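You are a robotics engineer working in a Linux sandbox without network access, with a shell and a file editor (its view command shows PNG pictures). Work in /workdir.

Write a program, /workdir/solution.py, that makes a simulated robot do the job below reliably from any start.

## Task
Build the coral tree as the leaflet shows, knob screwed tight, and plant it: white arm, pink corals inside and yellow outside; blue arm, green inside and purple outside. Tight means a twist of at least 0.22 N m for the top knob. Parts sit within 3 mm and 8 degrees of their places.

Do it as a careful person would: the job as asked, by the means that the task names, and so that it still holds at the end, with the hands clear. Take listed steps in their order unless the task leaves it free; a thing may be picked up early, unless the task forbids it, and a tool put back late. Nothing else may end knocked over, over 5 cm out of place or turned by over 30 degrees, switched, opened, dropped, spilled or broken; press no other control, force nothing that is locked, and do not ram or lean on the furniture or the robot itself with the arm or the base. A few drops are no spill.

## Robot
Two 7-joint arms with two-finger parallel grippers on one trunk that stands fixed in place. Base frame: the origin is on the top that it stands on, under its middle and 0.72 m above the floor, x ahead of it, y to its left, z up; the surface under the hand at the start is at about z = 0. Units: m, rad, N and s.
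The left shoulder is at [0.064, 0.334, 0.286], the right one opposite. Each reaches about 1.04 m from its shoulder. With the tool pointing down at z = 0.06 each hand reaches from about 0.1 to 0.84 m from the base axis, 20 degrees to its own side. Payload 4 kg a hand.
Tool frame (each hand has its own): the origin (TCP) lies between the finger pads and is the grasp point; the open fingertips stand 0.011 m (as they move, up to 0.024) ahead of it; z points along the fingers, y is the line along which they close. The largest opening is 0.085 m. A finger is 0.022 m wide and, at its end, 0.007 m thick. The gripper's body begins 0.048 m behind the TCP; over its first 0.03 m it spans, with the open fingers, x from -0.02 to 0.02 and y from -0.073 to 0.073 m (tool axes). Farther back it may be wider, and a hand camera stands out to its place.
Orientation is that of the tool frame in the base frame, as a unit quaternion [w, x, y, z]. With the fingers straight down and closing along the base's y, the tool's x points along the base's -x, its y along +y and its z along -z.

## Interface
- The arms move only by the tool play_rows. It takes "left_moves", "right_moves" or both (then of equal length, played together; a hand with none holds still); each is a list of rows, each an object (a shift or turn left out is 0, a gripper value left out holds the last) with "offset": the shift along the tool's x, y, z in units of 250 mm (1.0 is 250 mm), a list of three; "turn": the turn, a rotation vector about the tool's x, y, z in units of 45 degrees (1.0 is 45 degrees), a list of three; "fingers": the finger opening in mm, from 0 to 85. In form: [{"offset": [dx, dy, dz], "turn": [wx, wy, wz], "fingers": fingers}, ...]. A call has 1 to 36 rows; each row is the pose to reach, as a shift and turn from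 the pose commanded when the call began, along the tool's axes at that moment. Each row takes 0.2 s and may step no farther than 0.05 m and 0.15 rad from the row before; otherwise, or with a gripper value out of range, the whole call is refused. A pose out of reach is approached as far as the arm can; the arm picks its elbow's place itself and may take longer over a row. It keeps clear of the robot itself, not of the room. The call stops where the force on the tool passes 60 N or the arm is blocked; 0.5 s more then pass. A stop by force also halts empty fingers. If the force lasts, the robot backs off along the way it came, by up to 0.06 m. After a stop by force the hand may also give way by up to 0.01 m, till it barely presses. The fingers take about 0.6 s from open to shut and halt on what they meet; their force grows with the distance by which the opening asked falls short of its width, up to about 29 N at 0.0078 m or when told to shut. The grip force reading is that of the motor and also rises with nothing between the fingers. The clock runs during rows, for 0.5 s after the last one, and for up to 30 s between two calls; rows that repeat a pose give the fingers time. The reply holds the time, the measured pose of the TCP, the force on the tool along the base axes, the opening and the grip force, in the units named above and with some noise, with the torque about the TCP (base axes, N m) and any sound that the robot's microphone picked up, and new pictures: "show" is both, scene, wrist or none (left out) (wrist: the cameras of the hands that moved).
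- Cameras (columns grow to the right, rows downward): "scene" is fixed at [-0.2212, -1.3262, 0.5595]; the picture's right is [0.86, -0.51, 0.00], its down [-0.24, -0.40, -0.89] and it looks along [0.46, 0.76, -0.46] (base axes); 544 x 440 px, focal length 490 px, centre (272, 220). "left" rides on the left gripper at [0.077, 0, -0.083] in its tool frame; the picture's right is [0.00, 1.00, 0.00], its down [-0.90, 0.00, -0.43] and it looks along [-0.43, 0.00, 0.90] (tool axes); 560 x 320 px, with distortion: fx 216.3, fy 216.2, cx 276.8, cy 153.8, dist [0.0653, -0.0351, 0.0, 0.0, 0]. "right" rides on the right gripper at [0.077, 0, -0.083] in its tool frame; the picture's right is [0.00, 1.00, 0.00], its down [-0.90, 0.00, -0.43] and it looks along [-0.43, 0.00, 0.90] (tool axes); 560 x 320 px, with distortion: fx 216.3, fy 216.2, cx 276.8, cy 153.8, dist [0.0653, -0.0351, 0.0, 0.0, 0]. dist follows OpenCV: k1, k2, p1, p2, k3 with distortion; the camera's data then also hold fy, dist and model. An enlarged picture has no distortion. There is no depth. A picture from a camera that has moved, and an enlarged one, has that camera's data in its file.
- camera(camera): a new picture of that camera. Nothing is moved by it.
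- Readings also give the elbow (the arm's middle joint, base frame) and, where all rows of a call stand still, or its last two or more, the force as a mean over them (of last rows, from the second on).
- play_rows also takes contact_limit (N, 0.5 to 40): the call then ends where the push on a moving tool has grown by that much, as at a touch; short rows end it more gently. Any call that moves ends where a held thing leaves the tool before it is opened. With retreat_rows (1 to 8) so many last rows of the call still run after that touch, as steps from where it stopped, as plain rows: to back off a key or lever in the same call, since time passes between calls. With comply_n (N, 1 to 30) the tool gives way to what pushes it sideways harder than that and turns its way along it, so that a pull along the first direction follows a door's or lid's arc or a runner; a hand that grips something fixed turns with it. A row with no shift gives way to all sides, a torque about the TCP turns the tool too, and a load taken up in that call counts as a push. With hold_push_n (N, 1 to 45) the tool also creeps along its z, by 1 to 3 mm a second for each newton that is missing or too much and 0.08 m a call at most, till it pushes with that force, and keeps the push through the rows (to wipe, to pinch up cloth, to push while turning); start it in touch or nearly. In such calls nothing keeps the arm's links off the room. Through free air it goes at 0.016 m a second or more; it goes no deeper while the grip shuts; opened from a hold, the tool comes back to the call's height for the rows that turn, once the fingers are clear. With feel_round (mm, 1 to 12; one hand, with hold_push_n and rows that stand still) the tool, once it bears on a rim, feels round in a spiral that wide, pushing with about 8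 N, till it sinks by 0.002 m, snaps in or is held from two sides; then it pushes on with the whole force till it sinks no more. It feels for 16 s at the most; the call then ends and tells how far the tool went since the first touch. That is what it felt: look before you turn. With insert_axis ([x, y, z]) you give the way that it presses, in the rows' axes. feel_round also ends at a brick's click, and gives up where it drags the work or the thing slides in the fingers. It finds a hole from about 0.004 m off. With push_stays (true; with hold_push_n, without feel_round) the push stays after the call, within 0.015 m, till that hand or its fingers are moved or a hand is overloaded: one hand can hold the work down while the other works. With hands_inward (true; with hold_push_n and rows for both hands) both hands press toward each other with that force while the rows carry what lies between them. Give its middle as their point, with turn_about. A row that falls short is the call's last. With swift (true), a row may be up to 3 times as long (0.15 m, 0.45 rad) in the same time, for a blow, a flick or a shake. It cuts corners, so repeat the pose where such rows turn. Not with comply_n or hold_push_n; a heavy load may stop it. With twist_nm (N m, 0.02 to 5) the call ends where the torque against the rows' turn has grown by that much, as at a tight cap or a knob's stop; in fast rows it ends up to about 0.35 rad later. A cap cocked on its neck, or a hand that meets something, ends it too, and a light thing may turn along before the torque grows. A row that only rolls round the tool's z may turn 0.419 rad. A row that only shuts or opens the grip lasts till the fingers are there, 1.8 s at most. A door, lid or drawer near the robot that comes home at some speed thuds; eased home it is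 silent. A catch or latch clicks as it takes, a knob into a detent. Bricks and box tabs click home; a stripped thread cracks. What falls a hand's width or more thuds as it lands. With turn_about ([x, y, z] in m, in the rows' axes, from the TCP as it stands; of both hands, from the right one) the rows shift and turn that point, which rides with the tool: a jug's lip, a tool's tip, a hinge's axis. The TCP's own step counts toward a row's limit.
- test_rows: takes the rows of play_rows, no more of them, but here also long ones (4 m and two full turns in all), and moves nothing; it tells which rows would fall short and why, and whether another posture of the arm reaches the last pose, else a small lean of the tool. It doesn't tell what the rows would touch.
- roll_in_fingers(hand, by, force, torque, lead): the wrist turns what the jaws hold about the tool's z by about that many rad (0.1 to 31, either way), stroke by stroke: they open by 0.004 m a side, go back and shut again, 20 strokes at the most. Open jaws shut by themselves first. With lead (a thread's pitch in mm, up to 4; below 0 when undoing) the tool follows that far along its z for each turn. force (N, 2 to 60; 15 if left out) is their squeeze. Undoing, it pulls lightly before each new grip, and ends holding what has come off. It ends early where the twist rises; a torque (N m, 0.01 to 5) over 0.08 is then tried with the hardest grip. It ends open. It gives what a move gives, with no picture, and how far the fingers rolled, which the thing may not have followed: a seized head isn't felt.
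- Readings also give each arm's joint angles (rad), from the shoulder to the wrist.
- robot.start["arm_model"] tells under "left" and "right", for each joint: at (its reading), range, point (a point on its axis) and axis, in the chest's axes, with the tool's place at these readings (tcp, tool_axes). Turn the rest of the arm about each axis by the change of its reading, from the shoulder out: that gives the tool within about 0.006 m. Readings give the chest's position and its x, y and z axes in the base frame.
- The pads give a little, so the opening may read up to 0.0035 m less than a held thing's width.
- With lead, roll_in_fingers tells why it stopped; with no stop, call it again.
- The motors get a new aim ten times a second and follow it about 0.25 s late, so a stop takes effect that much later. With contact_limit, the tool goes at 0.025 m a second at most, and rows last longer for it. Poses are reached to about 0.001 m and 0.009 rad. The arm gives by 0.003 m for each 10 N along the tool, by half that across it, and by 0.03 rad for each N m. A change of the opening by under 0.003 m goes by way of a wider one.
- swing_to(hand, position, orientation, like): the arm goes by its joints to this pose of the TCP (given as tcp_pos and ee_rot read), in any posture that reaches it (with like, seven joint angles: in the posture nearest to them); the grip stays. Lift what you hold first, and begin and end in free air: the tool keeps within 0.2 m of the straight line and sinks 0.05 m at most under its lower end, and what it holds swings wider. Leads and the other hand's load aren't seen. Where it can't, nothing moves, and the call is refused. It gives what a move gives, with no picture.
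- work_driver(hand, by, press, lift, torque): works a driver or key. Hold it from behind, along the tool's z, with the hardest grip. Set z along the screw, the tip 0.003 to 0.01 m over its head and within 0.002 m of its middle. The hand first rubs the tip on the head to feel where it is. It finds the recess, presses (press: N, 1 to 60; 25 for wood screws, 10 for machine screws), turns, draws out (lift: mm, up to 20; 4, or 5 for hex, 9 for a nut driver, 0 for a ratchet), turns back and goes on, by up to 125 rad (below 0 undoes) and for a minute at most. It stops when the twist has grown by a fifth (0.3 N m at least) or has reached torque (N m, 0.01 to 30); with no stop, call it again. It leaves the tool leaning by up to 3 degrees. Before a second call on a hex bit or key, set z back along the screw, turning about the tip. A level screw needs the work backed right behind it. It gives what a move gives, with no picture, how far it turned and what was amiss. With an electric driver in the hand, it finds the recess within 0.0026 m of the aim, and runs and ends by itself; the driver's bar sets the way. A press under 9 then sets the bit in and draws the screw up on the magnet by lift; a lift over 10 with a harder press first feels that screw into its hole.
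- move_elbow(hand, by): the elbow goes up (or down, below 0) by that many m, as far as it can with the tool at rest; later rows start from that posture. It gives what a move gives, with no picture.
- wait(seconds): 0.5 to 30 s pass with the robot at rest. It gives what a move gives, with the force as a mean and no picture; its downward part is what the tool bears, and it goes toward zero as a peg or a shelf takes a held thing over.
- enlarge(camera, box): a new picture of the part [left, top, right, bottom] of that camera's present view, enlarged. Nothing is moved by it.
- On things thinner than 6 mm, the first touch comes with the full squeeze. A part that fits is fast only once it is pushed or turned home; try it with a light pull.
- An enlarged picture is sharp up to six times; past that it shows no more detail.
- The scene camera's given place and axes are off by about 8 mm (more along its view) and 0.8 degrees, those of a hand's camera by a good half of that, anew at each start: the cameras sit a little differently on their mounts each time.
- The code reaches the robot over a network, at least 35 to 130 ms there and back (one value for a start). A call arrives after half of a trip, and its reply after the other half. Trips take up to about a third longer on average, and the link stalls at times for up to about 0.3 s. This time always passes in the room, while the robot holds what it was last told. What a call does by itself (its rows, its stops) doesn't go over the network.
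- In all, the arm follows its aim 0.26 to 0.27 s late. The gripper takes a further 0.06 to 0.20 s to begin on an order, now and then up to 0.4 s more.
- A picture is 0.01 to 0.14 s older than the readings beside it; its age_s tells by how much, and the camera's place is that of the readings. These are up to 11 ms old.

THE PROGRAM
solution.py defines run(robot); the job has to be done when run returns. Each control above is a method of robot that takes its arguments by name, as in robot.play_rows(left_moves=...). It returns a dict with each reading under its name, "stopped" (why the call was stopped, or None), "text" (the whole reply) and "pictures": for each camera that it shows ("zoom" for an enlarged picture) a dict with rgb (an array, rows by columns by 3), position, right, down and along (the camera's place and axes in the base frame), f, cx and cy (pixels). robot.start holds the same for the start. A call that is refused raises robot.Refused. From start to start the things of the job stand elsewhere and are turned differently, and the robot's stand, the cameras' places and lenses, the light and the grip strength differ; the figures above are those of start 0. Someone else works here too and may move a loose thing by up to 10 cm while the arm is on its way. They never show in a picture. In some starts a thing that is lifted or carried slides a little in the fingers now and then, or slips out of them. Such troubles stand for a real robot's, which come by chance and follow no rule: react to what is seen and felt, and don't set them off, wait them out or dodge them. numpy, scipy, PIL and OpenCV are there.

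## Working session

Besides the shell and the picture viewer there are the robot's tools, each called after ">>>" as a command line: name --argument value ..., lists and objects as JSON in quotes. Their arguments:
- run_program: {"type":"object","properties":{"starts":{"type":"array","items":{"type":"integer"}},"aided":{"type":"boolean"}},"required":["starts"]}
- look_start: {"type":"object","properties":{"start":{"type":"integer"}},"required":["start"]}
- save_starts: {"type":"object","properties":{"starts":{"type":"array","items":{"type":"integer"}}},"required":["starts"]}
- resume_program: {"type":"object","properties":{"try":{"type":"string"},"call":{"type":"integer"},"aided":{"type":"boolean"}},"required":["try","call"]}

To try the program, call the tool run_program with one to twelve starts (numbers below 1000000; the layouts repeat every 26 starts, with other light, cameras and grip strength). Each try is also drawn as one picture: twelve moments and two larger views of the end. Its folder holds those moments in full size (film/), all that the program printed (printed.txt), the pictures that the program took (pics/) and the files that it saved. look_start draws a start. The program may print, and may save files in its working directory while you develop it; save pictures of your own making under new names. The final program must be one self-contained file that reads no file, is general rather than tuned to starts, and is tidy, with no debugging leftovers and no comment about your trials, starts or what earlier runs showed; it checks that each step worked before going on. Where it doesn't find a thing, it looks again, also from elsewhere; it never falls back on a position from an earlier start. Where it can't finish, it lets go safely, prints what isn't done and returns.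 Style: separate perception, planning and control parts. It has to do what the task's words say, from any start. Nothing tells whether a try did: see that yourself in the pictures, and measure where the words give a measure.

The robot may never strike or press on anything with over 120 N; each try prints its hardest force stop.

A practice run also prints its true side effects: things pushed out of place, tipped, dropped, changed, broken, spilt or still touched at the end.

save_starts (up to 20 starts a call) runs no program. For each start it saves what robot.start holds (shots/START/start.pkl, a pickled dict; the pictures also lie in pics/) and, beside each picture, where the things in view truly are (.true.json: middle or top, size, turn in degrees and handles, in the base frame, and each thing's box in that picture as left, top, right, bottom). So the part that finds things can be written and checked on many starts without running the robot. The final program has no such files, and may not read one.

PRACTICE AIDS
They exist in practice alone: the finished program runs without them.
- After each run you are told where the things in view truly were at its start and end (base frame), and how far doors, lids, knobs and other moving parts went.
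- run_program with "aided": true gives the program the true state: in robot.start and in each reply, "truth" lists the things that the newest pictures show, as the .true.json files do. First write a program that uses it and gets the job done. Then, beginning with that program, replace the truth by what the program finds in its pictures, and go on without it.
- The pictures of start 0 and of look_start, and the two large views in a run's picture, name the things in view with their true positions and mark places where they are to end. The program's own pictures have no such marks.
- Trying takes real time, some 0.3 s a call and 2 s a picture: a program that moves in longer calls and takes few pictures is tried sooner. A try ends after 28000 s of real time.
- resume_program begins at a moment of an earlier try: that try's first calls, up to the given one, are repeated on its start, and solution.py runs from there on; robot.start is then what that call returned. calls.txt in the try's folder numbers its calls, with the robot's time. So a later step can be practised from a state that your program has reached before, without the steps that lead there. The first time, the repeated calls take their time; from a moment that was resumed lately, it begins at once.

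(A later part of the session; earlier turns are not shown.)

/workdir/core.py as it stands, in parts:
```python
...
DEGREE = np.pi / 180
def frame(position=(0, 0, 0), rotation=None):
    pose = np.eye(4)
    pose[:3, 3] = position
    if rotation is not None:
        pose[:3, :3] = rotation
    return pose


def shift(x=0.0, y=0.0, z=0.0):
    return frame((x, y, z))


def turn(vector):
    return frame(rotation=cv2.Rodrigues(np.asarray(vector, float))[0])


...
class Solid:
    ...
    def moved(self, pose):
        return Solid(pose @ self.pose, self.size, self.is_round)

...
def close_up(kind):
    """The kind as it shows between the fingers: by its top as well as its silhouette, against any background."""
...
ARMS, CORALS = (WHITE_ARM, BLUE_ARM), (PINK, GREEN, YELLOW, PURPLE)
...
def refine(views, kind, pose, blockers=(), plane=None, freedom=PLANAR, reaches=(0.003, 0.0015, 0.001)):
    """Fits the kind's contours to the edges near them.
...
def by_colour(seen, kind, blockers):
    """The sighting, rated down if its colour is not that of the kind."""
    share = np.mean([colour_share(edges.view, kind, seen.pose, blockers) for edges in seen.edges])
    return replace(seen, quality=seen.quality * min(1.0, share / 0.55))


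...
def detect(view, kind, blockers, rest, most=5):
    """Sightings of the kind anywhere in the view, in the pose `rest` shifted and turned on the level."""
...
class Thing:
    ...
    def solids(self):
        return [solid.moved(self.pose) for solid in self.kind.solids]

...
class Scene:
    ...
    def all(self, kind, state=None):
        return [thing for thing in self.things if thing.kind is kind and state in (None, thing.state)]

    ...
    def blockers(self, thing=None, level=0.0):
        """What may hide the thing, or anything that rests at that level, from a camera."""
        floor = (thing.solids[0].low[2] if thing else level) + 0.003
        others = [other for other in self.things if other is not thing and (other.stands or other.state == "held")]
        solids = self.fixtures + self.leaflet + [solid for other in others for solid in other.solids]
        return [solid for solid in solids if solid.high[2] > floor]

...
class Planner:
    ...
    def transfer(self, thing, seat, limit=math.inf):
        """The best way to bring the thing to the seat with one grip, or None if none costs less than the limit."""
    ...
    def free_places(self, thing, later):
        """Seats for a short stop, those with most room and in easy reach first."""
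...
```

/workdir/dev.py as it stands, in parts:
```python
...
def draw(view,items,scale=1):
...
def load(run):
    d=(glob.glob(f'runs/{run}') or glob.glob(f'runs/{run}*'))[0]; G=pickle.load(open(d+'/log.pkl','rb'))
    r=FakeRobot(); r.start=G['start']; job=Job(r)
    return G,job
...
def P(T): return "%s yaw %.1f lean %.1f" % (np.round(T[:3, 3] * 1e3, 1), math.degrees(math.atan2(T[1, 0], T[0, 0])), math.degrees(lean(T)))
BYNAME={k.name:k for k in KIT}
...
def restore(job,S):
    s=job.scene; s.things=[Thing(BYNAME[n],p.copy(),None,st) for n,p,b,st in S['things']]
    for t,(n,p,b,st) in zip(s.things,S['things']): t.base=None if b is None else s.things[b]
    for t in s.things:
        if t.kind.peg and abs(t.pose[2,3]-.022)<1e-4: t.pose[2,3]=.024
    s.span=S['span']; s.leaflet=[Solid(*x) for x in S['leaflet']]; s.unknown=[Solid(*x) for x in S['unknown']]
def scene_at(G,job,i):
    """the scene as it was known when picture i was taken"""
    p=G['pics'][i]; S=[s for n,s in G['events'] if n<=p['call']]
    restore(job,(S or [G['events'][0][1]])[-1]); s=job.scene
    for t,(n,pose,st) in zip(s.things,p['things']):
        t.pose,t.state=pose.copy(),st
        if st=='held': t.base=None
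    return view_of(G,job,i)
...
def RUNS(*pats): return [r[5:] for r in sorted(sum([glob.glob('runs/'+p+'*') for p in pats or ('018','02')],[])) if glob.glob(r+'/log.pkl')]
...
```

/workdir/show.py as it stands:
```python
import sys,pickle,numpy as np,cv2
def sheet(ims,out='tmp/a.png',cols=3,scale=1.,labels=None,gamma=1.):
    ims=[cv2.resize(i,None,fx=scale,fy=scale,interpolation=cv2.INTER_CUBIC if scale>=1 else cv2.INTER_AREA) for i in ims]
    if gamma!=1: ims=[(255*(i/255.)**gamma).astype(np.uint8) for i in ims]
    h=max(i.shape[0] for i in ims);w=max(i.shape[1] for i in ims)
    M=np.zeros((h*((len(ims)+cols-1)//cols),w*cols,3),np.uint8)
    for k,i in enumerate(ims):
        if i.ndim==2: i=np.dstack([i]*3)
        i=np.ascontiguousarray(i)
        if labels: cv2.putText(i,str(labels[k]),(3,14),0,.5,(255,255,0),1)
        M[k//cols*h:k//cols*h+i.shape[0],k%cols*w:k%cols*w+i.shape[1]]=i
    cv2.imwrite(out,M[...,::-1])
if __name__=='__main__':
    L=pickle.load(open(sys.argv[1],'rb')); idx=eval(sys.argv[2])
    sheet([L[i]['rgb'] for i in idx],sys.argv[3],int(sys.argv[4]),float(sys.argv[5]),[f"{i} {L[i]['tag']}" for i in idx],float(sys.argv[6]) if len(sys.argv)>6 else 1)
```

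```bash
cd /workdir && cat ov.py; cat dev.py; cat logx.py
```

```text
from dev import *
G,job=load(sys.argv[1]); ims=[]; L=G['pics']; idx=[i for i in eval(sys.argv[2]) if i<len(L)]
a=sys.argv[3:]+[None]*3
for i in idx:
    v=view_of(G,job,i); im=v.raw.copy(); p=L[i]
    if a[2]!='load':
      for n,pose,st in p['things']:
        if st!='held': wire(v,im,[s.moved(pose) for s in BYNAME[n].solids[:1 if BYNAME[n] in CORALS else 3]])
    if p['load']: wire(v,im,[s.moved(v.tool@p['load'][1]) for s in BYNAME[p['load'][0]].solids[:1]],(255,0,0))
    ims.append(im)
sheet(ims,'tmp/a.png',int(a[0] or 4),float(a[1] or .7),[str(i) for i in idx])
import pickle,time,json,glob,sys
from core import *
from show import sheet
np.set_printoptions(precision=2,suppress=True,linewidth=200)
NOM=frame((.077,0,-.083),Rotation.from_matrix(np.array([[0,1,0],[-.9023,0,-.4311],[-.4311,0,.9023]]).T).as_matrix())
def mkview(p,cam):
    tool=camera_place(p)@inverse(NOM); f,k,b=hand_shape(p['opening'])
    return View(p,cam,tool,[s.moved(tool) for s in f+k])
def draw(view,items,scale=1):
    im=cv2.resize(view.raw,None,fx=scale,fy=scale,interpolation=cv2.INTER_CUBIC)
    for name,s in items:
        for e in s.edges:
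            if e.view is not view or not len(e.points): continue
            uv=view.project(apply(s.pose,e.points))
            for u,w in zip(uv,e.strength*(abs(e.misses(s.pose))<1.5)):
                u=np.round((u+.5)*scale-.5).astype(int)
                if 0<=u[1]<im.shape[0] and 0<=u[0]<im.shape[1]: im[u[1],u[0]]=(0,255,0) if w>.5 else (255,0,0)
            cv2.putText(im,'%s%.2f'%(name,s.quality),tuple((uv.mean(0)*scale).astype(int)+(8,-8)),0,.4,(255,0,255),1)
    return im
KINDS=[STAND,TRAY,WEIGHT,SHORT_COLLAR,LONG_COLLAR,WHITE_ARM,BLUE_ARM,TAG,KNOB]
def lean(pose): return math.acos(np.clip(pose[2, 2], -1, 1))
class FakeRobot:
    class Refused(Exception): pass
def load(run):
    d=(glob.glob(f'runs/{run}') or glob.glob(f'runs/{run}*'))[0]; G=pickle.load(open(d+'/log.pkl','rb'))
    r=FakeRobot(); r.start=G['start']; job=Job(r)
    return G,job
def view_of(G,job,i,own_calibration=True):
    p=G['pics'][i]; arm=[a for a in job.arms if a.side==p['hand']][0]
    if own_calibration: arm.camera.error=p['error']
    arm.camera.gains=next((q['gains'] for q in G['pics'][i:] if q['hand']==p['hand'] and q['gains'] is not None),None)
    tool=camera_place(p)@inverse(CAMERA_MOUNT); f,k,b=hand_shape(p['opening'])
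    v=View(p,arm.camera,tool,[s.moved(tool) for s in f+k]+arm.kinematics.links(p['joints'])[:3]); v.number=i
    return v
def P(T): return "%s yaw %.1f lean %.1f" % (np.round(T[:3, 3] * 1e3, 1), math.degrees(math.atan2(T[1, 0], T[0, 0])), math.degrees(lean(T)))
BYNAME={k.name:k for k in KIT}
def wire(view,im,solids,col=(255,255,0),scale=1):
    for s in solids:
        c=s.corners(); n=len(c)//2
        for a,b in [(i,(i+1)%n) for i in range(n)]+[(n+i,n+(i+1)%n) for i in range(n)]+[(i,i+n) for i in range(n)]*(n==4):
            pts=np.linspace(c[a],c[b],20); pts=pts[(pts-view.eye)@view.pose[:3,2]>.02]
            if len(pts)>1: cv2.polylines(im,[((view.project(pts)+.5)*scale-.5).round().astype(np.int32)],False,col,1)
    return im
def truths(G):
    T={}
    for p in [G['start']]+G['pics']:
        t=p.get('truth') or []
        for x in (t['things'] if isinstance(t,dict) else t): T[(x['name'],tuple(x['centre']))]=x
    return list(T.values())
def err(thing,T):
    n={'stand':'tree foot'}.get(thing.kind.name,thing.kind.name)
    c=[t for t in T if n in t['name']]
    if not c: return '?'
    t=min(c,key=lambda t:np.linalg.norm(t['centre'][:2]-thing.pose[:2,3]))
    return '%.1f,%.1f,%.0f'%(*((thing.pose[:2,3]-t['centre'][:2])*1e3),(math.degrees(math.atan2(thing.pose[1,0],thing.pose[0,0]))-t['yaw']+45)%90-45)
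def snap(j):
    s = j.scene
    return dict(things=[(t.kind.name, t.pose.copy(), s.things.index(t.base) if t.base else None, t.state) for t in s.things], span=s.span,
                leaflet=[(x.pose, x.size) for x in s.leaflet], unknown=[(x.pose, x.size) for x in s.unknown])
def restore(job,S):
    s=job.scene; s.things=[Thing(BYNAME[n],p.copy(),None,st) for n,p,b,st in S['things']]
    for t,(n,p,b,st) in zip(s.things,S['things']): t.base=None if b is None else s.things[b]
    for t in s.things:
        if t.kind.peg and abs(t.pose[2,3]-.022)<1e-4: t.pose[2,3]=.024
    s.span=S['span']; s.leaflet=[Solid(*x) for x in S['leaflet']]; s.unknown=[Solid(*x) for x in S['unknown']]
def scene_at(G,job,i):
    """the scene as it was known when picture i was taken"""
    p=G['pics'][i]; S=[s for n,s in G['events'] if n<=p['call']]
    restore(job,(S or [G['events'][0][1]])[-1]); s=job.scene
    for t,(n,pose,st) in zip(s.things,p['things']):
        t.pose,t.state=pose.copy(),st
        if st=='held': t.base=None
    return view_of(G,job,i)
def tr(p):
    t=p.get('truth') or []
    return t['things'] if isinstance(t,dict) else t
def RUNS(*pats): return [r[5:] for r in sorted(sum([glob.glob('runs/'+p+'*') for p in pats or ('018','02')],[])) if glob.glob(r+'/log.pkl')]
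def hovers(kinds,*pats):
    """(run,i,job,view,thing,true pose,is_close) for the pictures taken in fetch"""
    for run in RUNS(*pats):
        G,job=load(run)
        for i,p in enumerate(G['pics']):
            if p['tag'].endswith('/fetch'):
                T=camera_place(p)@inverse(CAMERA_MOUNT)
                n=min((x for x in p['things'] if x[2]=='loose' and x[0] not in('stand','tray')),key=lambda x:np.linalg.norm((x[1]-T)[:2,3]))
                if BYNAME[n[0]] not in kinds: continue
                v=scene_at(G,job,i); t=min(job.scene.all(BYNAME[n[0]]),key=lambda t:distance(t.pose,n[1]))
                c=[x for x in tr(p) if x['name']==n[0] and np.linalg.norm(x['centre'][:2]-t.pose[:2,3])<.02]
                yield run,i,job,v,t,(on_table(*c[0]['centre'][:2],math.radians(c[0]['yaw']),t.pose[2,3]) if c else None),T[2,3]-t.pose[2,3]<.07
def crop(v,im,pt,r=.04,n=200):
    c=v.project(pt); s=v.scale(pt)*r; k=im.shape[1]/v.raw.shape[1]
    M=np.array([[2*s*k/n,0,(c[0]+.5-s)*k],[0,2*s*k/n,(c[1]+.5-s)*k]])
    return cv2.warpAffine(im,M,(n,n),flags=cv2.WARP_INVERSE_MAP|cv2.INTER_LINEAR)
import pickle as _pk, time as _tm, traceback as _tb, sys as _sys
np.set_printoptions(precision=2, suppress=True, linewidth=220)
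_LOG = {"pics": [], "events": []}
_F = None
_T = [0.0]
def log(*a):
    print("%6.1f" % _T[0], *a, file=_F, flush=True)
def lean(pose): return math.acos(np.clip(pose[2, 2], -1, 1))
def _p(T):
    return "%s yaw %.1f lean %.1f" % (np.round(T[:3, 3] * 1e3, 1), math.degrees(math.atan2(T[1, 0], T[0, 0])), math.degrees(lean(T)))
def _wrap(cls, name, after):
    f = getattr(cls, name)
    def g(self, *a, **k):
        t = _tm.time()
        try:
            r = f(self, *a, **k)
        except Exception as e:
            log("!!", name, repr(e)[:300]); raise
        after(self, r, a, k, _tm.time() - t)
        return r
    setattr(cls, name, g)
class _Spy:
    def __init__(s, r): s._r = r
    def __getattr__(s, n):
        f = getattr(s._r, n)
        if n in ("start", "Refused"): return f
        def g(**k):
            try: r = f(**k)
            except s._r.Refused as e: log("!! refused:", str(e)[:400]); raise
            _Spy.n += 1; _Spy.last = r
            _T[0] = r.get("t", _T[0])
            extra = [l for l in r["text"].split("\n") if not l.startswith(("left", "right", "chest", "t:", "truth", "hardest", "stops so") + ("stopped",) * (n == "play_rows"))]
            if extra and n != "enlarge" and (n != "wait" or "heard" in str(extra)): log("   text:", extra)
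            return r
        return g
_Spy.n = 0
def _state(a):
    return "#%d %s %s err %s F %s M %s op %.1f q %s" % (_Spy.n, a.side[0], _p(a.pose), np.round((a.reading - a.aim)[:3, 3] * 1e3, 1), np.array(_Spy.last[a.side + "_force"]), a.torque, a.opening * 1e3, a.joints)
_wrap(Arm, "play", lambda a, r, x, k, t: log("  play", len(x[0]), k or "", _state(a), r or ""))
_wrap(Arm, "swing", lambda a, r, x, k, t: log("  swing", _state(a), "" if r else "!! REFUSED %s" % x[0]))
def _pic(a, v, x, k, t):
    p = dict(_Spy.last["pictures"]["zoom"]); v.number = len(_LOG["pics"])
    p.update(hand=a.side, opening=a.opening, joints=a.joints, truth=_Spy.last.get("truth"), call=_Spy.n, error=a.camera.error.copy(), gains=a.camera.gains,
             tag="/".join(f.name for f in _tb.extract_stack()[-6:-2] if f.name != "g")[-28:],
             things=[(t.kind.name, t.pose.copy(), t.state) for t in _JOB[0].scene.things], load=a.load and (a.load.kind.name, a.in_hand.copy()))
    _LOG["pics"].append(p); log("  pic", v.number, p["tag"], "bias", a.bias * 1e3)
_wrap(Arm, "photograph", _pic)
_JOB = []
_wrap(Job, "__init__", lambda j, *a: _JOB.append(j))
_wrap(Scene, "candidates", lambda s, r, a, k, t: log("candidates", a[1].name, "%.1fs" % t, [(round(float(x.quality), 2), _p(x.pose)[:-9]) for x in r[:4]]))
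_locate = locate
def locate(view, kind, pose, blockers=(), *a, **k):
    seen = _locate(view, kind, pose, blockers, *a, **k)
    name = _sys._getframe(1).f_code.co_name
    if name in ("locate_held", "update_by_hole", "is_at_hand"): _seen(name, view, kind, pose, blockers, seen)
    return seen
_wrap(Scene, "sight", lambda s, r, a, k, t: _seen("sight%d" % len(a[0]), a[0][0], a[1].kind, a[1].pose, s.blockers(a[1]), r))
def _seen(name, view, kind, pose, blockers, seen):
        d = inverse(view.tool) @ seen.pose @ inverse(pose) @ view.tool
        m = apply(seen.pose, kind.middle) - apply(pose, kind.middle)
        log("    seen", kind.name, name, "q %.2f sight %.2f col %.2f" % (seen.quality, seen.in_sight, colour_share(view, kind, seen.pose, blockers)), "d", m * 1e3, "tool", m @ view.tool[:3, :3] * 1e3, "rot", rotation_vector(d) / DEGREE)
_wrap(Scene, "lacks", lambda s, r, a, k, t: log("    lacks", a[1].kind.name, r, crown_shares(a[0], [a[1].pose], s.blockers(a[1]))))
_wrap(Thing, "lose", lambda s, *a: log("LOST", s.kind.name))
_wrap(Scene, "review", lambda s, *a: log("    reviewed", [(t.kind.name, _p(t.pose)[:-9]) for t in s.things if t.kind in ARMS + (STAND, TRAY)]))
_wrap(Job, "deliver", lambda *a: None)
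_wrap(Job, "fetch", lambda *a: None)
_wrap(Job, "build", lambda *a: None)
_check = Arm.check_grip
def _checked(a, stopped):
    try:
        _check(a, stopped)
    except Mishap:
        log("DROP", _state(a), _Spy.last["stopped"]); raise
Arm.check_grip = _checked
def _plan(p):
    return "%s %s tilt %.0f off %.0f gap %.0f cost %.2f (pick %.2f) from %s to %s" % (p.thing.kind.name, p.arm.side, math.degrees(math.asin(p.grip.tool[2, 0])), p.grip.tool[0, 3] * 1e3, (p.pick.opening - p.grip.width) * 500, p.cost, p.pick.cost, _p(p.thing.pose), _p(p.seat.pose @ p.turned))
_f = Job.fetch
def _fetch(j, p):
    log("FETCH", _plan(p)); _LOG["events"].append((_Spy.n, _snap(j))); return _f(j, p)
Job.fetch = _fetch
def _snap(j):
    s = j.scene
    return dict(things=[(t.kind.name, t.pose.copy(), s.things.index(t.base) if t.base else None, t.state) for t in s.things], span=s.span,
                leaflet=[(x.pose, x.size) for x in s.leaflet], unknown=[(x.pose, x.size) for x in s.unknown],
                arms=[(dict(a.camera.__dict__), a.is_parked, a.bias, a.aim) for a in j.arms])
_run = run
def run(robot):
    global _F
    _F = open("log.txt", "w"); t = _tm.time()
    _LOG["start"] = _Spy(robot).start
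    try:
        _run(_Spy(robot))
    except BaseException:
        print(_tb.format_exc()[-900:]); log(_tb.format_exc())
    finally:
        _pk.dump(_LOG, open("log.pkl", "wb"))
        print("sim %.0f s, real %.0f s, %d calls, %d pictures" % (_T[0], _tm.time() - t, _Spy.n, len(_LOG["pics"])))
```

```bash
cd /workdir && grep -n " pic " runs/032_start260/log.txt | awk '$2>500 && $2<700' | cut -c1-70; python ov.py 032_start260 "range(42,48)" 3 1 load
```

```text
331: 511.9   pic 37 eview/inspect/glance/look_at bias [ 0.28  0.21  0.
333: 525.9   pic 38 eview/inspect/glance/look_at bias [-0.25  0.37  0.
341: 529.5   pic 39 unt/<genexpr>/glance/look_at bias [-0.3   0.6   0.
344: 533.0   pic 40 unt/<genexpr>/glance/look_at bias [-0.32  0.4   0.
348: 539.5   pic 41 hunt/inspect/glance/look_at bias [-0.35  0.41  0.0
352: 555.7   pic 42 hunt/inspect/glance/look_at bias [ 0.4   0.71  0.3
356: 570.0   pic 43 unt/<genexpr>/glance/look_at bias [-0.23  0.54  0.
359: 582.0   pic 44 unt/<genexpr>/glance/look_at bias [ 0.13  0.66  0.
362: 590.1   pic 45 unt/<genexpr>/glance/look_at bias [-0.13  0.68  0.
366: 600.8   pic 46 unt/<genexpr>/glance/look_at bias [-0.27  0.46  0.
370: 607.2   pic 47 unt/<genexpr>/glance/look_at bias [0.23 0.42 0.34 
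373: 620.6   pic 48 unt/<genexpr>/glance/look_at bias [-0.28  0.54  0.
376: 632.8   pic 49 unt/<genexpr>/glance/look_at bias [0.42 0.36 0.24 
380: 640.0   pic 50 unt/<genexpr>/glance/look_at bias [-0.55  0.49  0.
383: 651.3   pic 51 unt/<genexpr>/glance/look_at bias [0.3  0.28 0.16 
386: 664.7   pic 52 unt/<genexpr>/glance/look_at bias [-0.39  0.6   0.
389: 677.2   pic 53 unt/<genexpr>/glance/look_at bias [ 0.1   0.68  0.
394: 685.9   pic 54 unt/<genexpr>/glance/look_at bias [-0.53  0.28  0.
397: 689.3   pic 55 unt/<genexpr>/glance/look_at bias [-0.16  0.65  0.
401: 695.6   pic 56 hunt/inspect/glance/look_at bias [-0.36  0.42  0.0
```

View /workdir/tmp/a.png

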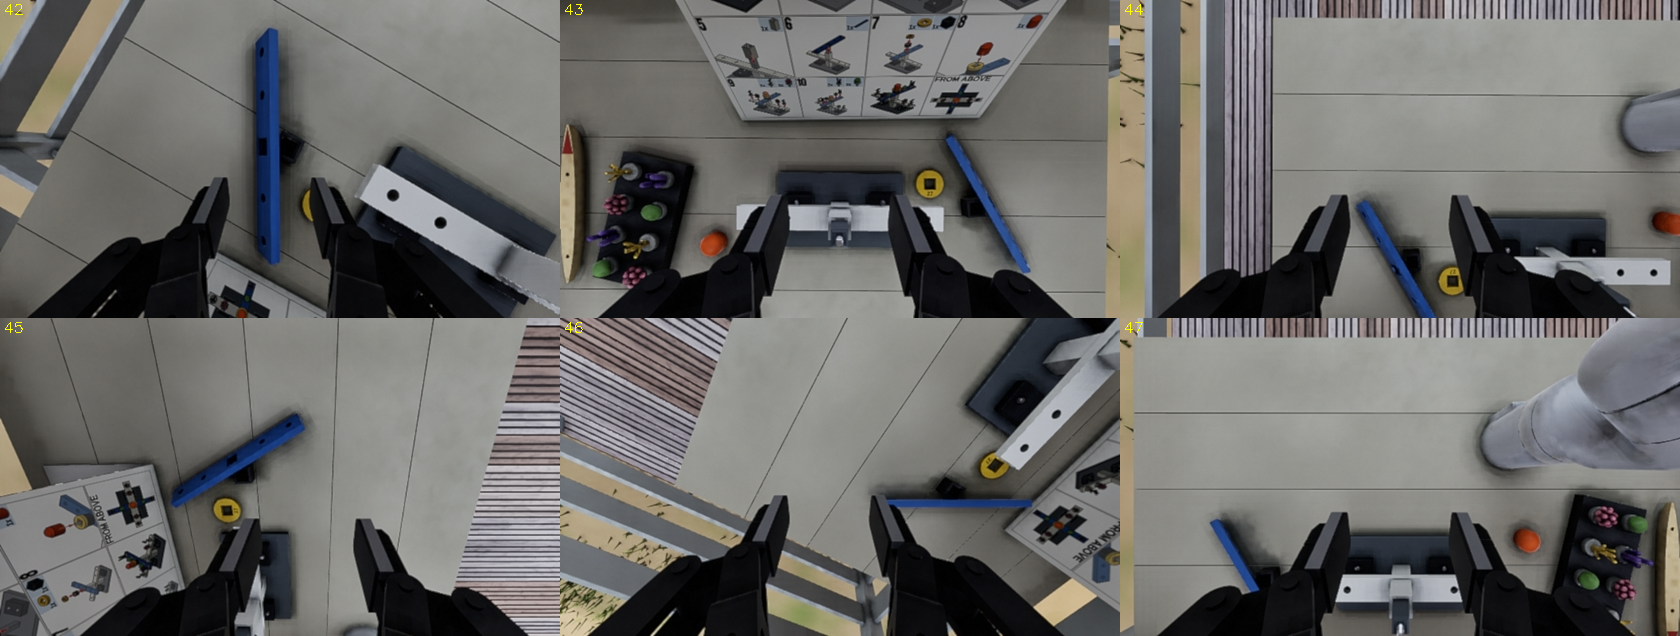

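```bash
cd /workdir && for r in runs/02[3-9]* runs/03*; do [ -f $r/log.txt ] || continue; if grep -q "_DROPS\|forced" $r/solution.py; then continue; fi; awk -v r=${r#runs/} '/LOST/{n=$3" "$4} /DROP/{s=$0; sub(/.*DROP/,"",s); sub(/lean.*/,"",s); print r, n, s}' $r/log.txt; done; ls -d runs/02[3-9]* runs/03* | wc -l; cat dropc.py
```

```text
023_start15 ballast weight  #98 r [ 230.9 -244.1  116.8] yaw 52.8 
023_start16 long collar  #194 r [ 135.2 -630.1  125.1] yaw -134.5 
023_start21 blue arm  #176 r [ 295.5 -408.7  106.8] yaw -3.3 
024_start0 long collar  #132 r [ 152.  -675.   104.8] yaw 172.6 
024_start0 pink coral  #310 r [ 302.4 -164.8  129.1] yaw -13.4 
024_start0 pink coral  #331 r [ 199.8 -199.3  129.7] yaw -13.2 
024_start3 long collar  #74 r [ 153.9 -329.5  114.8] yaw 21.2 
024_start3 yellow coral  #307 r [463.1 216.3 128.4] yaw 62.0 
024_start3 green coral  #366 r [405.2 181.6 127.7] yaw 167.0 
024_start3 purple coral  #426 r [437.  179.6 128.3] yaw 1.9 
025_start0 pink coral  #32 r [ 314.4 -161.1  127.6] yaw 166.8 
025_start0 yellow coral  #205 r [ 227.2 -193.   129.1] yaw 77.0 
025_start0 green coral  #262 r [ 176.6 -192.1  130.1] yaw 32.0 
027_start111 white arm  #153 r [ 210.6 -898.   107.5] yaw -173.0 
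027_start111 blue arm  #212 r [ 335.5 -808.2   46.7] yaw -179.4 
027_start112 top knob  #161 r [231.9 185.6 110.8] yaw -61.6 
027_start120 number tag  #254 r [ 335.7 -566.2  222. ] yaw 60.2 
028_start1 blue arm  #181 r [ 263.6 -796.4  106.1] yaw -177.6 
028_start1 pink coral  #337 r [ 286.4 -225.8  129.3] yaw 6.9 
028_start1 yellow coral  #412 r [ 411.8 -183.5  127.4] yaw 82.2 
028_start1 green coral  #533 r [ 384.6 -206.9  127.3] yaw 172.3 
028_start1 purple coral  #600 r [ 442.  -203.5  127. ] yaw -127.9 
028_start10 long collar  #111 l [ 210.9 -226.8  101.9] yaw -73.0 
028_start10 pink coral  #323 r [307.7 164.3 129.2] yaw -137.0 
028_start10 pink coral  #369 r [421.5 204.4 128.5] yaw -1.9 
028_start10 yellow coral  #416 r [456.3 209.6 127.1] yaw 88.3 
028_start10 purple coral  #525 r [490.7 172.5 127.1] yaw 13.5 
028_start17 long collar  #115 r [ 129.5 -695.5  105.2] yaw 15.3 
028_start17 pink coral  #313 r [ 305.6 -134.2  128.8] yaw 7.0 
028_start17 yellow coral  #427 r [ 275.  -203.2  129.2] yaw 97.1 
028_start17 green coral  #471 r [ 322.5 -167.9  127.4] yaw 7.4 
028_start17 purple coral  #541 r [ 400.5 -164.1  127.6] yaw -127.8 
028_start2 long collar  #208 r [  73.7 -691.3  105.8] yaw -79.8 
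028_start2 long collar  #234 r [ 118.6 -650.4  105.7] yaw 125.8 
028_start2 pink coral  #457 r [ 335.9 -174.5  129.6] yaw -9.3 
028_start2 yellow coral  #522 r [ 380.9 -160.1  128. ] yaw 65.6 
028_start2 yellow coral  #568 r [ 236.7 -222.6  129. ] yaw 80.6 
028_start2 purple coral  #695 r [ 380.7 -215.1  126.9] yaw 62.9 
028_start2 purple coral  #742 r [ 260.6 -156.   127.3] yaw -101.8 
028_start6 short collar  #231 r [ 381.2 -279.7   89. ] yaw -17.2 
028_start6 pink coral  #393 r [196.5 217.8 129.7] yaw -147.1 
028_start8 top knob  #183 r [246.4 183.2  99.1] yaw -59.7 
029_start218 long collar  #119 l [ 203.1 -246.   122.4] yaw -73.2 
029_start218 number tag  #272 r [ 421.6 -308.   154.3] yaw -9.7 
029_start220 ballast weight  #42 r [ 427.9 -311.7   42.6] yaw 175.0 
029_start220 ballast weight  #68 r [ 200.8 -319.3   46.8] yaw 7.3 
029_start228 ballast weight  #67 r [321.7  31.7  84.7] yaw -45.1 
030_start231 long collar  #159 r [ 101.7 -639.2  126.1] yaw -103.1 
032_start260 ballast weight  #94 r [ 472.4 -236.5  124.1] yaw 101.6 
032_start260 blue arm  #222 r [ 311.  -745.8  176.9] yaw -130.1 
032_start273 short collar  #231 r [ 292.7 -529.9  244.7] yaw -90.2 
032_start273 yellow coral  #512 l [ 290.5 -363.1  193.3] yaw -75.2 
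61
_f2 = Job.fetch; _DONE = set(); _RNG = []
def _fetch2(j, p):
    _f2(j, p)
    t, arm = p.thing, p.arm
    if not _RNG: _RNG.append(np.random.default_rng(int(j.scene.things[1].pose[0, 3] * 1e3)))
    rng = _RNG[0]
    if t in _DONE or t.is_toppled: return
    _DONE.add(t)
    if rng.uniform() > (0.6 if t.kind.peg else 0.3 if t.kind in (LONG_COLLAR, KNOB, SHORT_COLLAR) else 0): return
    a = rng.uniform(0, 6.28); side = np.array([math.cos(a), math.sin(a), 0]) * rng.choice([.003, .005, .008])
    if not t.kind.peg:
        arm.move(shift(z=-.02) @ arm.pose @ turn(Y * (.8 if arm.pose[2, 0] < 0 else -.8)))
    start = arm.pose; w = arm.opening
    arm.play([np.r_[side @ start[:3, :3], 0, 0, 0] * k for k in range(1, 5)], w + .012)
    log('!! FORCED', t.kind.name)
    arm.set_fingers(0.0)
Job.fetch = _fetch2
```

```bash
cd /workdir && cp -r src tmp/src_032 && cat ed.py && cat build.py && cat > t57.py <<'EOF'
from dev import *
import core
FREE = (0.02, 0.02, 0.02, 0.5, 0.5, 0.5)
def leanings(kind):
    for axis, by in itertools.product((X, Y), (15, 35, 60, 90)):
        pose = turn(axis * by * DEGREE)
        body = kind.solids[0].moved(pose)
        if body.high[2] - body.low[2] < 0.19:
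            yield shift(z=-body.low[2]) @ pose
G,job=load(sys.argv[1]); kind=BYNAME[sys.argv[2]]
ims=[]
for idx in eval(sys.argv[3]):
    views=[scene_at(G,job,i) for i in idx]; s=job.scene; bl=s.blockers()
    t=time.time(); out=[]
    for rest in leanings(kind):
        for view in views:
            for seen in detect(view,kind,bl,rest,2):
                f=by_colour(refine(views,close_up(kind),seen.pose,bl,None,FREE,(0.008,0.004,0.002,0.001)),close_up(kind),bl)
                out.append((f.quality,seen.quality,f))
    out.sort(key=lambda o:-o[0])
    print(idx,'%.1fs'%(time.time()-t))
    for q,q0,f in out[:5]: print('   %.2f %.2f'%(q,q0),P(f.pose@frame(kind.middle)),'%.2f'%f.in_sight)
    if out: ims+=[draw(v,[('',out[0][2])]) for v in views]
sheet(ims,'tmp/a.png',3,1)
EOF
python t57.py 032_start260 "blue arm" "[[39],[40],[41,42],[43],[45],[41,42,45,46]]"
```

```text
def sub(path,*pairs):
    import glob
    path=glob.glob(f'/workdir/src/{path}_*.py')[0] if isinstance(path,int) else path
    s=open(path).read()
    for a,b in zip(pairs[::2],pairs[1::2]):
        assert s.count(a)==1,(s.count(a),a)
        s=s.replace(a,b)
    open(path,'w').write(s)
def cut(path,start,end,new):
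    import glob
    path=glob.glob(f'/workdir/src/{path}_*.py')[0] if isinstance(path,int) else path
    s=open(path).read(); assert s.count(start)==1,(s.count(start),start)
    i=s.index(start); j=s.index(end,i+1) if end else len(s)
    open(path,'w').write(s[:i]+new+s[j:])
import glob,sys
src=''.join(open(f).read() for f in sorted(glob.glob('/workdir/src/[0-9]_*.py'))).rstrip('\n')+'\n'
open('/workdir/core.py','w').write(src)
for extra in sys.argv[1:]:
    src+='\n\n'+open(extra).read()
open('/workdir/solution.py','w').write(src)
import ast,builtins,importlib,numpy,re
core=importlib.import_module('core'); text=open('/workdir/core.py').read(); tree=ast.parse(text)
N=list(ast.walk(tree))
stored={n.id for n in N if isinstance(n,ast.Name) and isinstance(n.ctx,ast.Store)}|{n.arg for n in N if isinstance(n,ast.arg)}
defs={n.name for n in N if isinstance(n,(ast.FunctionDef,ast.ClassDef))}
import symtable
def walk(t):
    for s in t.get_symbols():
        if t.get_name()!='top' and s.is_global() and s.is_referenced() and not hasattr(core,s.get_name()) and not hasattr(builtins,s.get_name()): print('UNDEFINED',s.get_name(),'in',t.get_name())
        if 0 and s.is_local() and not s.is_referenced() and not s.get_name().startswith(('_','.','self')) and not any(s.get_name() in d.get_identifiers() for d in desc(t)): print('unused local',s.get_name(),'in',t.get_name())
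    for c in t.get_children(): walk(c)
def desc(t): return [d for c in t.get_children() for d in [c]+desc(c)]
walk(symtable.symtable(text,'core','exec'))
own={n.attr for n in N if isinstance(n,ast.Attribute) and isinstance(n.ctx,ast.Store)}|defs|{n.target.id for n in N if isinstance(n,ast.AnnAssign)}|{'NORMALS'}
lib=set().union(*map(dir,(numpy,numpy.linalg,numpy.ndarray,core.cv2,core.math,core.itertools,core.Rotation,list,dict,set,str)))|{'start','Refused','play_rows','swing_to','enlarge','roll_in_fingers','wait','x','camera','test_rows'}
used={n.attr for n in N if isinstance(n,ast.Attribute) and isinstance(n.ctx,ast.Load)}
for a in used-own-lib: print('UNKNOWN ATTRIBUTE',a)
used|={n.id for n in N if isinstance(n,ast.Name) and isinstance(n.ctx,ast.Load)}
tops={t.id for n in tree.body if isinstance(n,ast.Assign) for x in n.targets for t in ast.walk(x) if isinstance(t,ast.Name)}
u=(own|tops)-used-{'run','__init__','__post_init__'}
if u: print('unused:',*sorted(u))
[39] 1.3s
   0.79 0.27 [ 308.8 -771.4   16.7] yaw 30.6 lean 61.6 0.68
   0.77 0.91 [ 305.2 -761.6   13. ] yaw 30.4 lean 96.6 0.70
   0.69 0.80 [ 323.5 -750.7   12.4] yaw 30.5 lean 96.5 0.77
   0.50 0.30 [ 300.4 -757.2   21.2] yaw -149.4 lean 63.5 0.70
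   0.36 0.20 [ 306.4 -768.1   18.2] yaw 30.8 lean 40.3 0.70
[40] 1.3s
   0.88 0.71 [ 308.6 -771.3   18.4] yaw 30.7 lean 62.3 0.87
   0.87 0.38 [ 308.6 -771.4   17.9] yaw 30.7 lean 62.0 0.87
   0.87 0.33 [ 308.6 -771.3   18. ] yaw 30.7 lean 62.1 0.87
   0.83 0.72 [ 292.8 -767.6    3.9] yaw 31.5 lean 95.1 0.79
   0.78 0.70 [ 314.5 -754.7    3.2] yaw 30.8 lean 94.9 0.87
[41, 42] 2.6s
   0.90 0.65 [ 308.7 -771.4   18.2] yaw 30.6 lean 62.5 1.00
   0.90 0.64 [ 308.6 -771.4   18.2] yaw 30.6 lean 62.5 1.00
   0.90 0.64 [ 308.6 -771.5   18.2] yaw 30.6 lean 62.5 1.00
   0.90 0.65 [ 308.6 -771.4   18.2] yaw 30.6 lean 62.5 1.00
   0.90 0.25 [ 308.8 -771.3   18.2] yaw 30.6 lean 62.4 1.00
[43] 1.2s
   0.60 0.41 [ 308.5 -765.3   21. ] yaw 31.3 lean 80.4 0.57
   0.53 0.28 [ 303.3 -760.1   28.1] yaw -149.3 lean 83.9 0.57
   0.47 0.09 [ 256.8 -789.2   16.5] yaw -147.1 lean 28.3 0.36
   0.47 0.34 [ 379.8 -722.4   22.6] yaw 29.9 lean 79.7 0.82
   0.43 0.24 [ 303.1 -764.9    7.5] yaw 29.6 lean 3.7 0.51
[45] 1.3s
   0.87 0.30 [ 309.3 -771.3   17.1] yaw 30.6 lean 62.2 1.00
   0.87 0.70 [ 309.2 -771.4   17.7] yaw 30.6 lean 62.4 1.00
   0.83 0.78 [ 309.2 -771.3   18.1] yaw 30.6 lean 63.1 1.00
   0.69 0.72 [ 309.3 -770.3   19. ] yaw -149.7 lean 113.2 1.00
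   0.44 0.16 [ 280.6 -792.9   31.9] yaw -152.2 lean 46.1 1.00
[41, 42, 45, 46] 6.2s
   0.90 0.30 [ 308.8 -771.4   18.1] yaw 30.6 lean 62.2 1.00
   0.90 0.70 [ 308.8 -771.4   18.1] yaw 30.6 lean 62.3 1.00
   0.90 0.70 [ 308.8 -771.4   18.1] yaw 30.6 lean 62.3 1.00
   0.90 0.71 [ 308.8 -771.4   18.1] yaw 30.6 lean 62.3 1.00
   0.68 0.65 [ 304.2 -764.1   16.5] yaw 30.6 lean 91.4 1.00
```

```bash
cd /workdir && cat > t58.py <<'EOF'
from dev import *
for run in RUNS(*sys.argv[1:]):
    G,job=load(run); out=[]
    for kind in ARMS:
        S=[s for n,s in G['events'] if any(t[0]==kind.name and t[3]=='loose' for t in s['things'])]
        if not S: continue
        restore(job,S[-1]); t=job.scene.all(kind)[0]; t0=time.time()
        f=job.planner.free_places(t,{}); dt=time.time()-t0
        out.append((len(f),sum(job.planner.transfer(t,s) is not None for s in f[:7]),round(dt,2)))
    print(run,out)
EOF
python t58.py 031 032 029; cat mock.py | head -60
```

```text
029_start214 [(0, 0, 0.0), (0, 0, 0.0)]
029_start216 [(0, 0, 0.0), (0, 0, 0.0)]
029_start217 [(0, 0, 0.0), (3, 3, 0.0)]
029_start218 [(0, 0, 0.0), (1, 1, 0.0)]
029_start220 [(0, 0, 0.0), (3, 3, 0.0)]
029_start221 [(0, 0, 0.0), (2, 2, 0.0)]
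029_start222 [(0, 0, 0.0), (1, 1, 0.0)]
029_start224 [(0, 0, 0.0), (2, 2, 0.0)]
029_start227 [(0, 0, 0.0), (0, 0, 0.0)]
029_start228 [(0, 0, 0.0), (0, 0, 0.0)]
029_start229 [(0, 0, 0.0), (0, 0, 0.0)]
029_start231 [(0, 0, 0.0), (0, 0, 0.0)]
031_start232 [(0, 0, 0.0), (0, 0, 0.0)]
031_start233 [(0, 0, 0.0), (4, 4, 0.0)]
031_start234 [(0, 0, 0.0), (2, 2, 0.0)]
031_start236 [(0, 0, 0.0), (1, 1, 0.0)]
031_start238 [(0, 0, 0.0), (1, 1, 0.0)]
031_start241 [(0, 0, 0.0), (0, 0, 0.0)]
032_start259 [(0, 0, 0.0), (4, 4, 0.0)]
032_start260 [(0, 0, 0.0), (2, 2, 0.0)]
032_start267 [(0, 0, 0.0), (0, 0, 0.0)]
032_start268 [(0, 0, 0.0), (0, 0, 0.0)]
032_start273 [(0, 0, 0.0), (2, 2, 0.0)]
032_start274 [(0, 0, 0.0), (2, 2, 0.0)]
032_start276 [(0, 0, 0.0), (2, 2, 0.0)]
032_start278 [(0, 0, 0.0), (3, 3, 0.0)]
from dev import *
import core
CLOCK=[0]
def _set(a,pose):
    q=a.kinematics.solve(pose,a.joints)
    assert q is not None and a.kinematics.strain(q)<math.inf,('unreachable',P(pose),q)
    a.reading=a.aim=pose; a.joints=q
def move(a,goal,speed=.2,**k):
    CLOCK[0]+=distance(a.aim,goal)/speed+.7
    for p in straight(a.aim,goal): _set(a,p)
def swing(a,q):
    goal=a.kinematics.forward(q)[2]; CLOCK[0]+=abs(q-a.joints).max()/.32+1; a.joints=q; _set(a,goal); return True
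def fingers(a,o): a.opening=o or W[0]
W=[0]
_rise=Arm.rise
def rise(a,by):
    try: _rise(a,by)
    except AssertionError: pass
Arm.rise=rise
Arm.move=move; Arm.swing=swing; Arm.set_fingers=fingers; Arm.photograph=lambda *a:None
Scene.update=lambda *a,**k:True
Scene.lacks=lambda *a:False
Scene.is_at_hand=lambda *a:True
Job.check_aim=lambda *a:True
Lookout.review=lambda *a:[]
def _trace(s,t):
    if t.is_toppled and t.kind.peg and abs(t.pose[2,2])>.3 and s.scene.level_at(t.middle)==0 and all(x.gap(t.middle)>.03 for o in s.scene.standing() for x in o.solids):
        return on_table(*t.pose[:2,3],math.atan2(t.pose[1,2],t.pose[0,2]),.014)@turn(Y*np.pi/2)
    return t.pose
Lookout.trace=_trace
core.locate_held=lambda *a:Sighting(None,0,[])
Arm.screw_tight=lambda *a:True
Lookout.calibrate=lambda j,a:setattr(a.camera,'is_calibrated',True)
f=Job.fetch; OUT=[]
def fetch(j,p):
    W[0]=p.grip.width
    OUT.append("%s%s:%s t%.0f o%.0f g%.0f c%.1f"%(p.thing.kind.name[:3],'' if p.seat.base and p.seat.base.kind is not TRAY else '*RELAY',p.arm.side[0],math.degrees(math.asin(p.grip.tool[2,0])),p.grip.tool[0,3]*1e3,(p.pick.opening-p.grip.width)*500,p.cost))
    return f(j,p)
Job.fetch=fetch
def mock(n):
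    r=FakeRobot(); r.start=pickle.load(open(f'shots/{n}/start.pkl','rb')); job=Job(r); restore(job,pickle.load(open(f'scenes/{n}.pkl','rb')))
    for a in job.arms: swing(a,a.kinematics.solve(job.planner.parking_pose(a))); a.is_parked=a.side=='left'
    job.arms[0].camera.is_calibrated=True; sc=job.scene; sc.span=(); sc.fence()
    if len(sc.leaflet)==2: sc.leaflet.append(block(((sc.leaflet[1].pose@shift(-(1+.1595)/2))[0,3]+.18,2),(-2,2),(0,.33)))
    for a in job.arms: a.camera.gains=1
    return job
if __name__=='__main__':
  for n in sys.argv[1:]:
    job=mock(n); OUT.clear(); CLOCK[0]=0; t=time.time()
    try:
        job.lookout.survey=lambda:None; job.build(); [job.pilot.park(a) for a in job.arms]; assert not job.planner.open_steps()
    except Exception as e:
        import traceback; OUT.append('FAIL %r %s'%(e,[f.name for f in traceback.extract_tb(e.__traceback__)]))
    print(n,'cpu %.0f sim %.0f'%(time.time()-t,CLOCK[0]),' | '.join(OUT))
```

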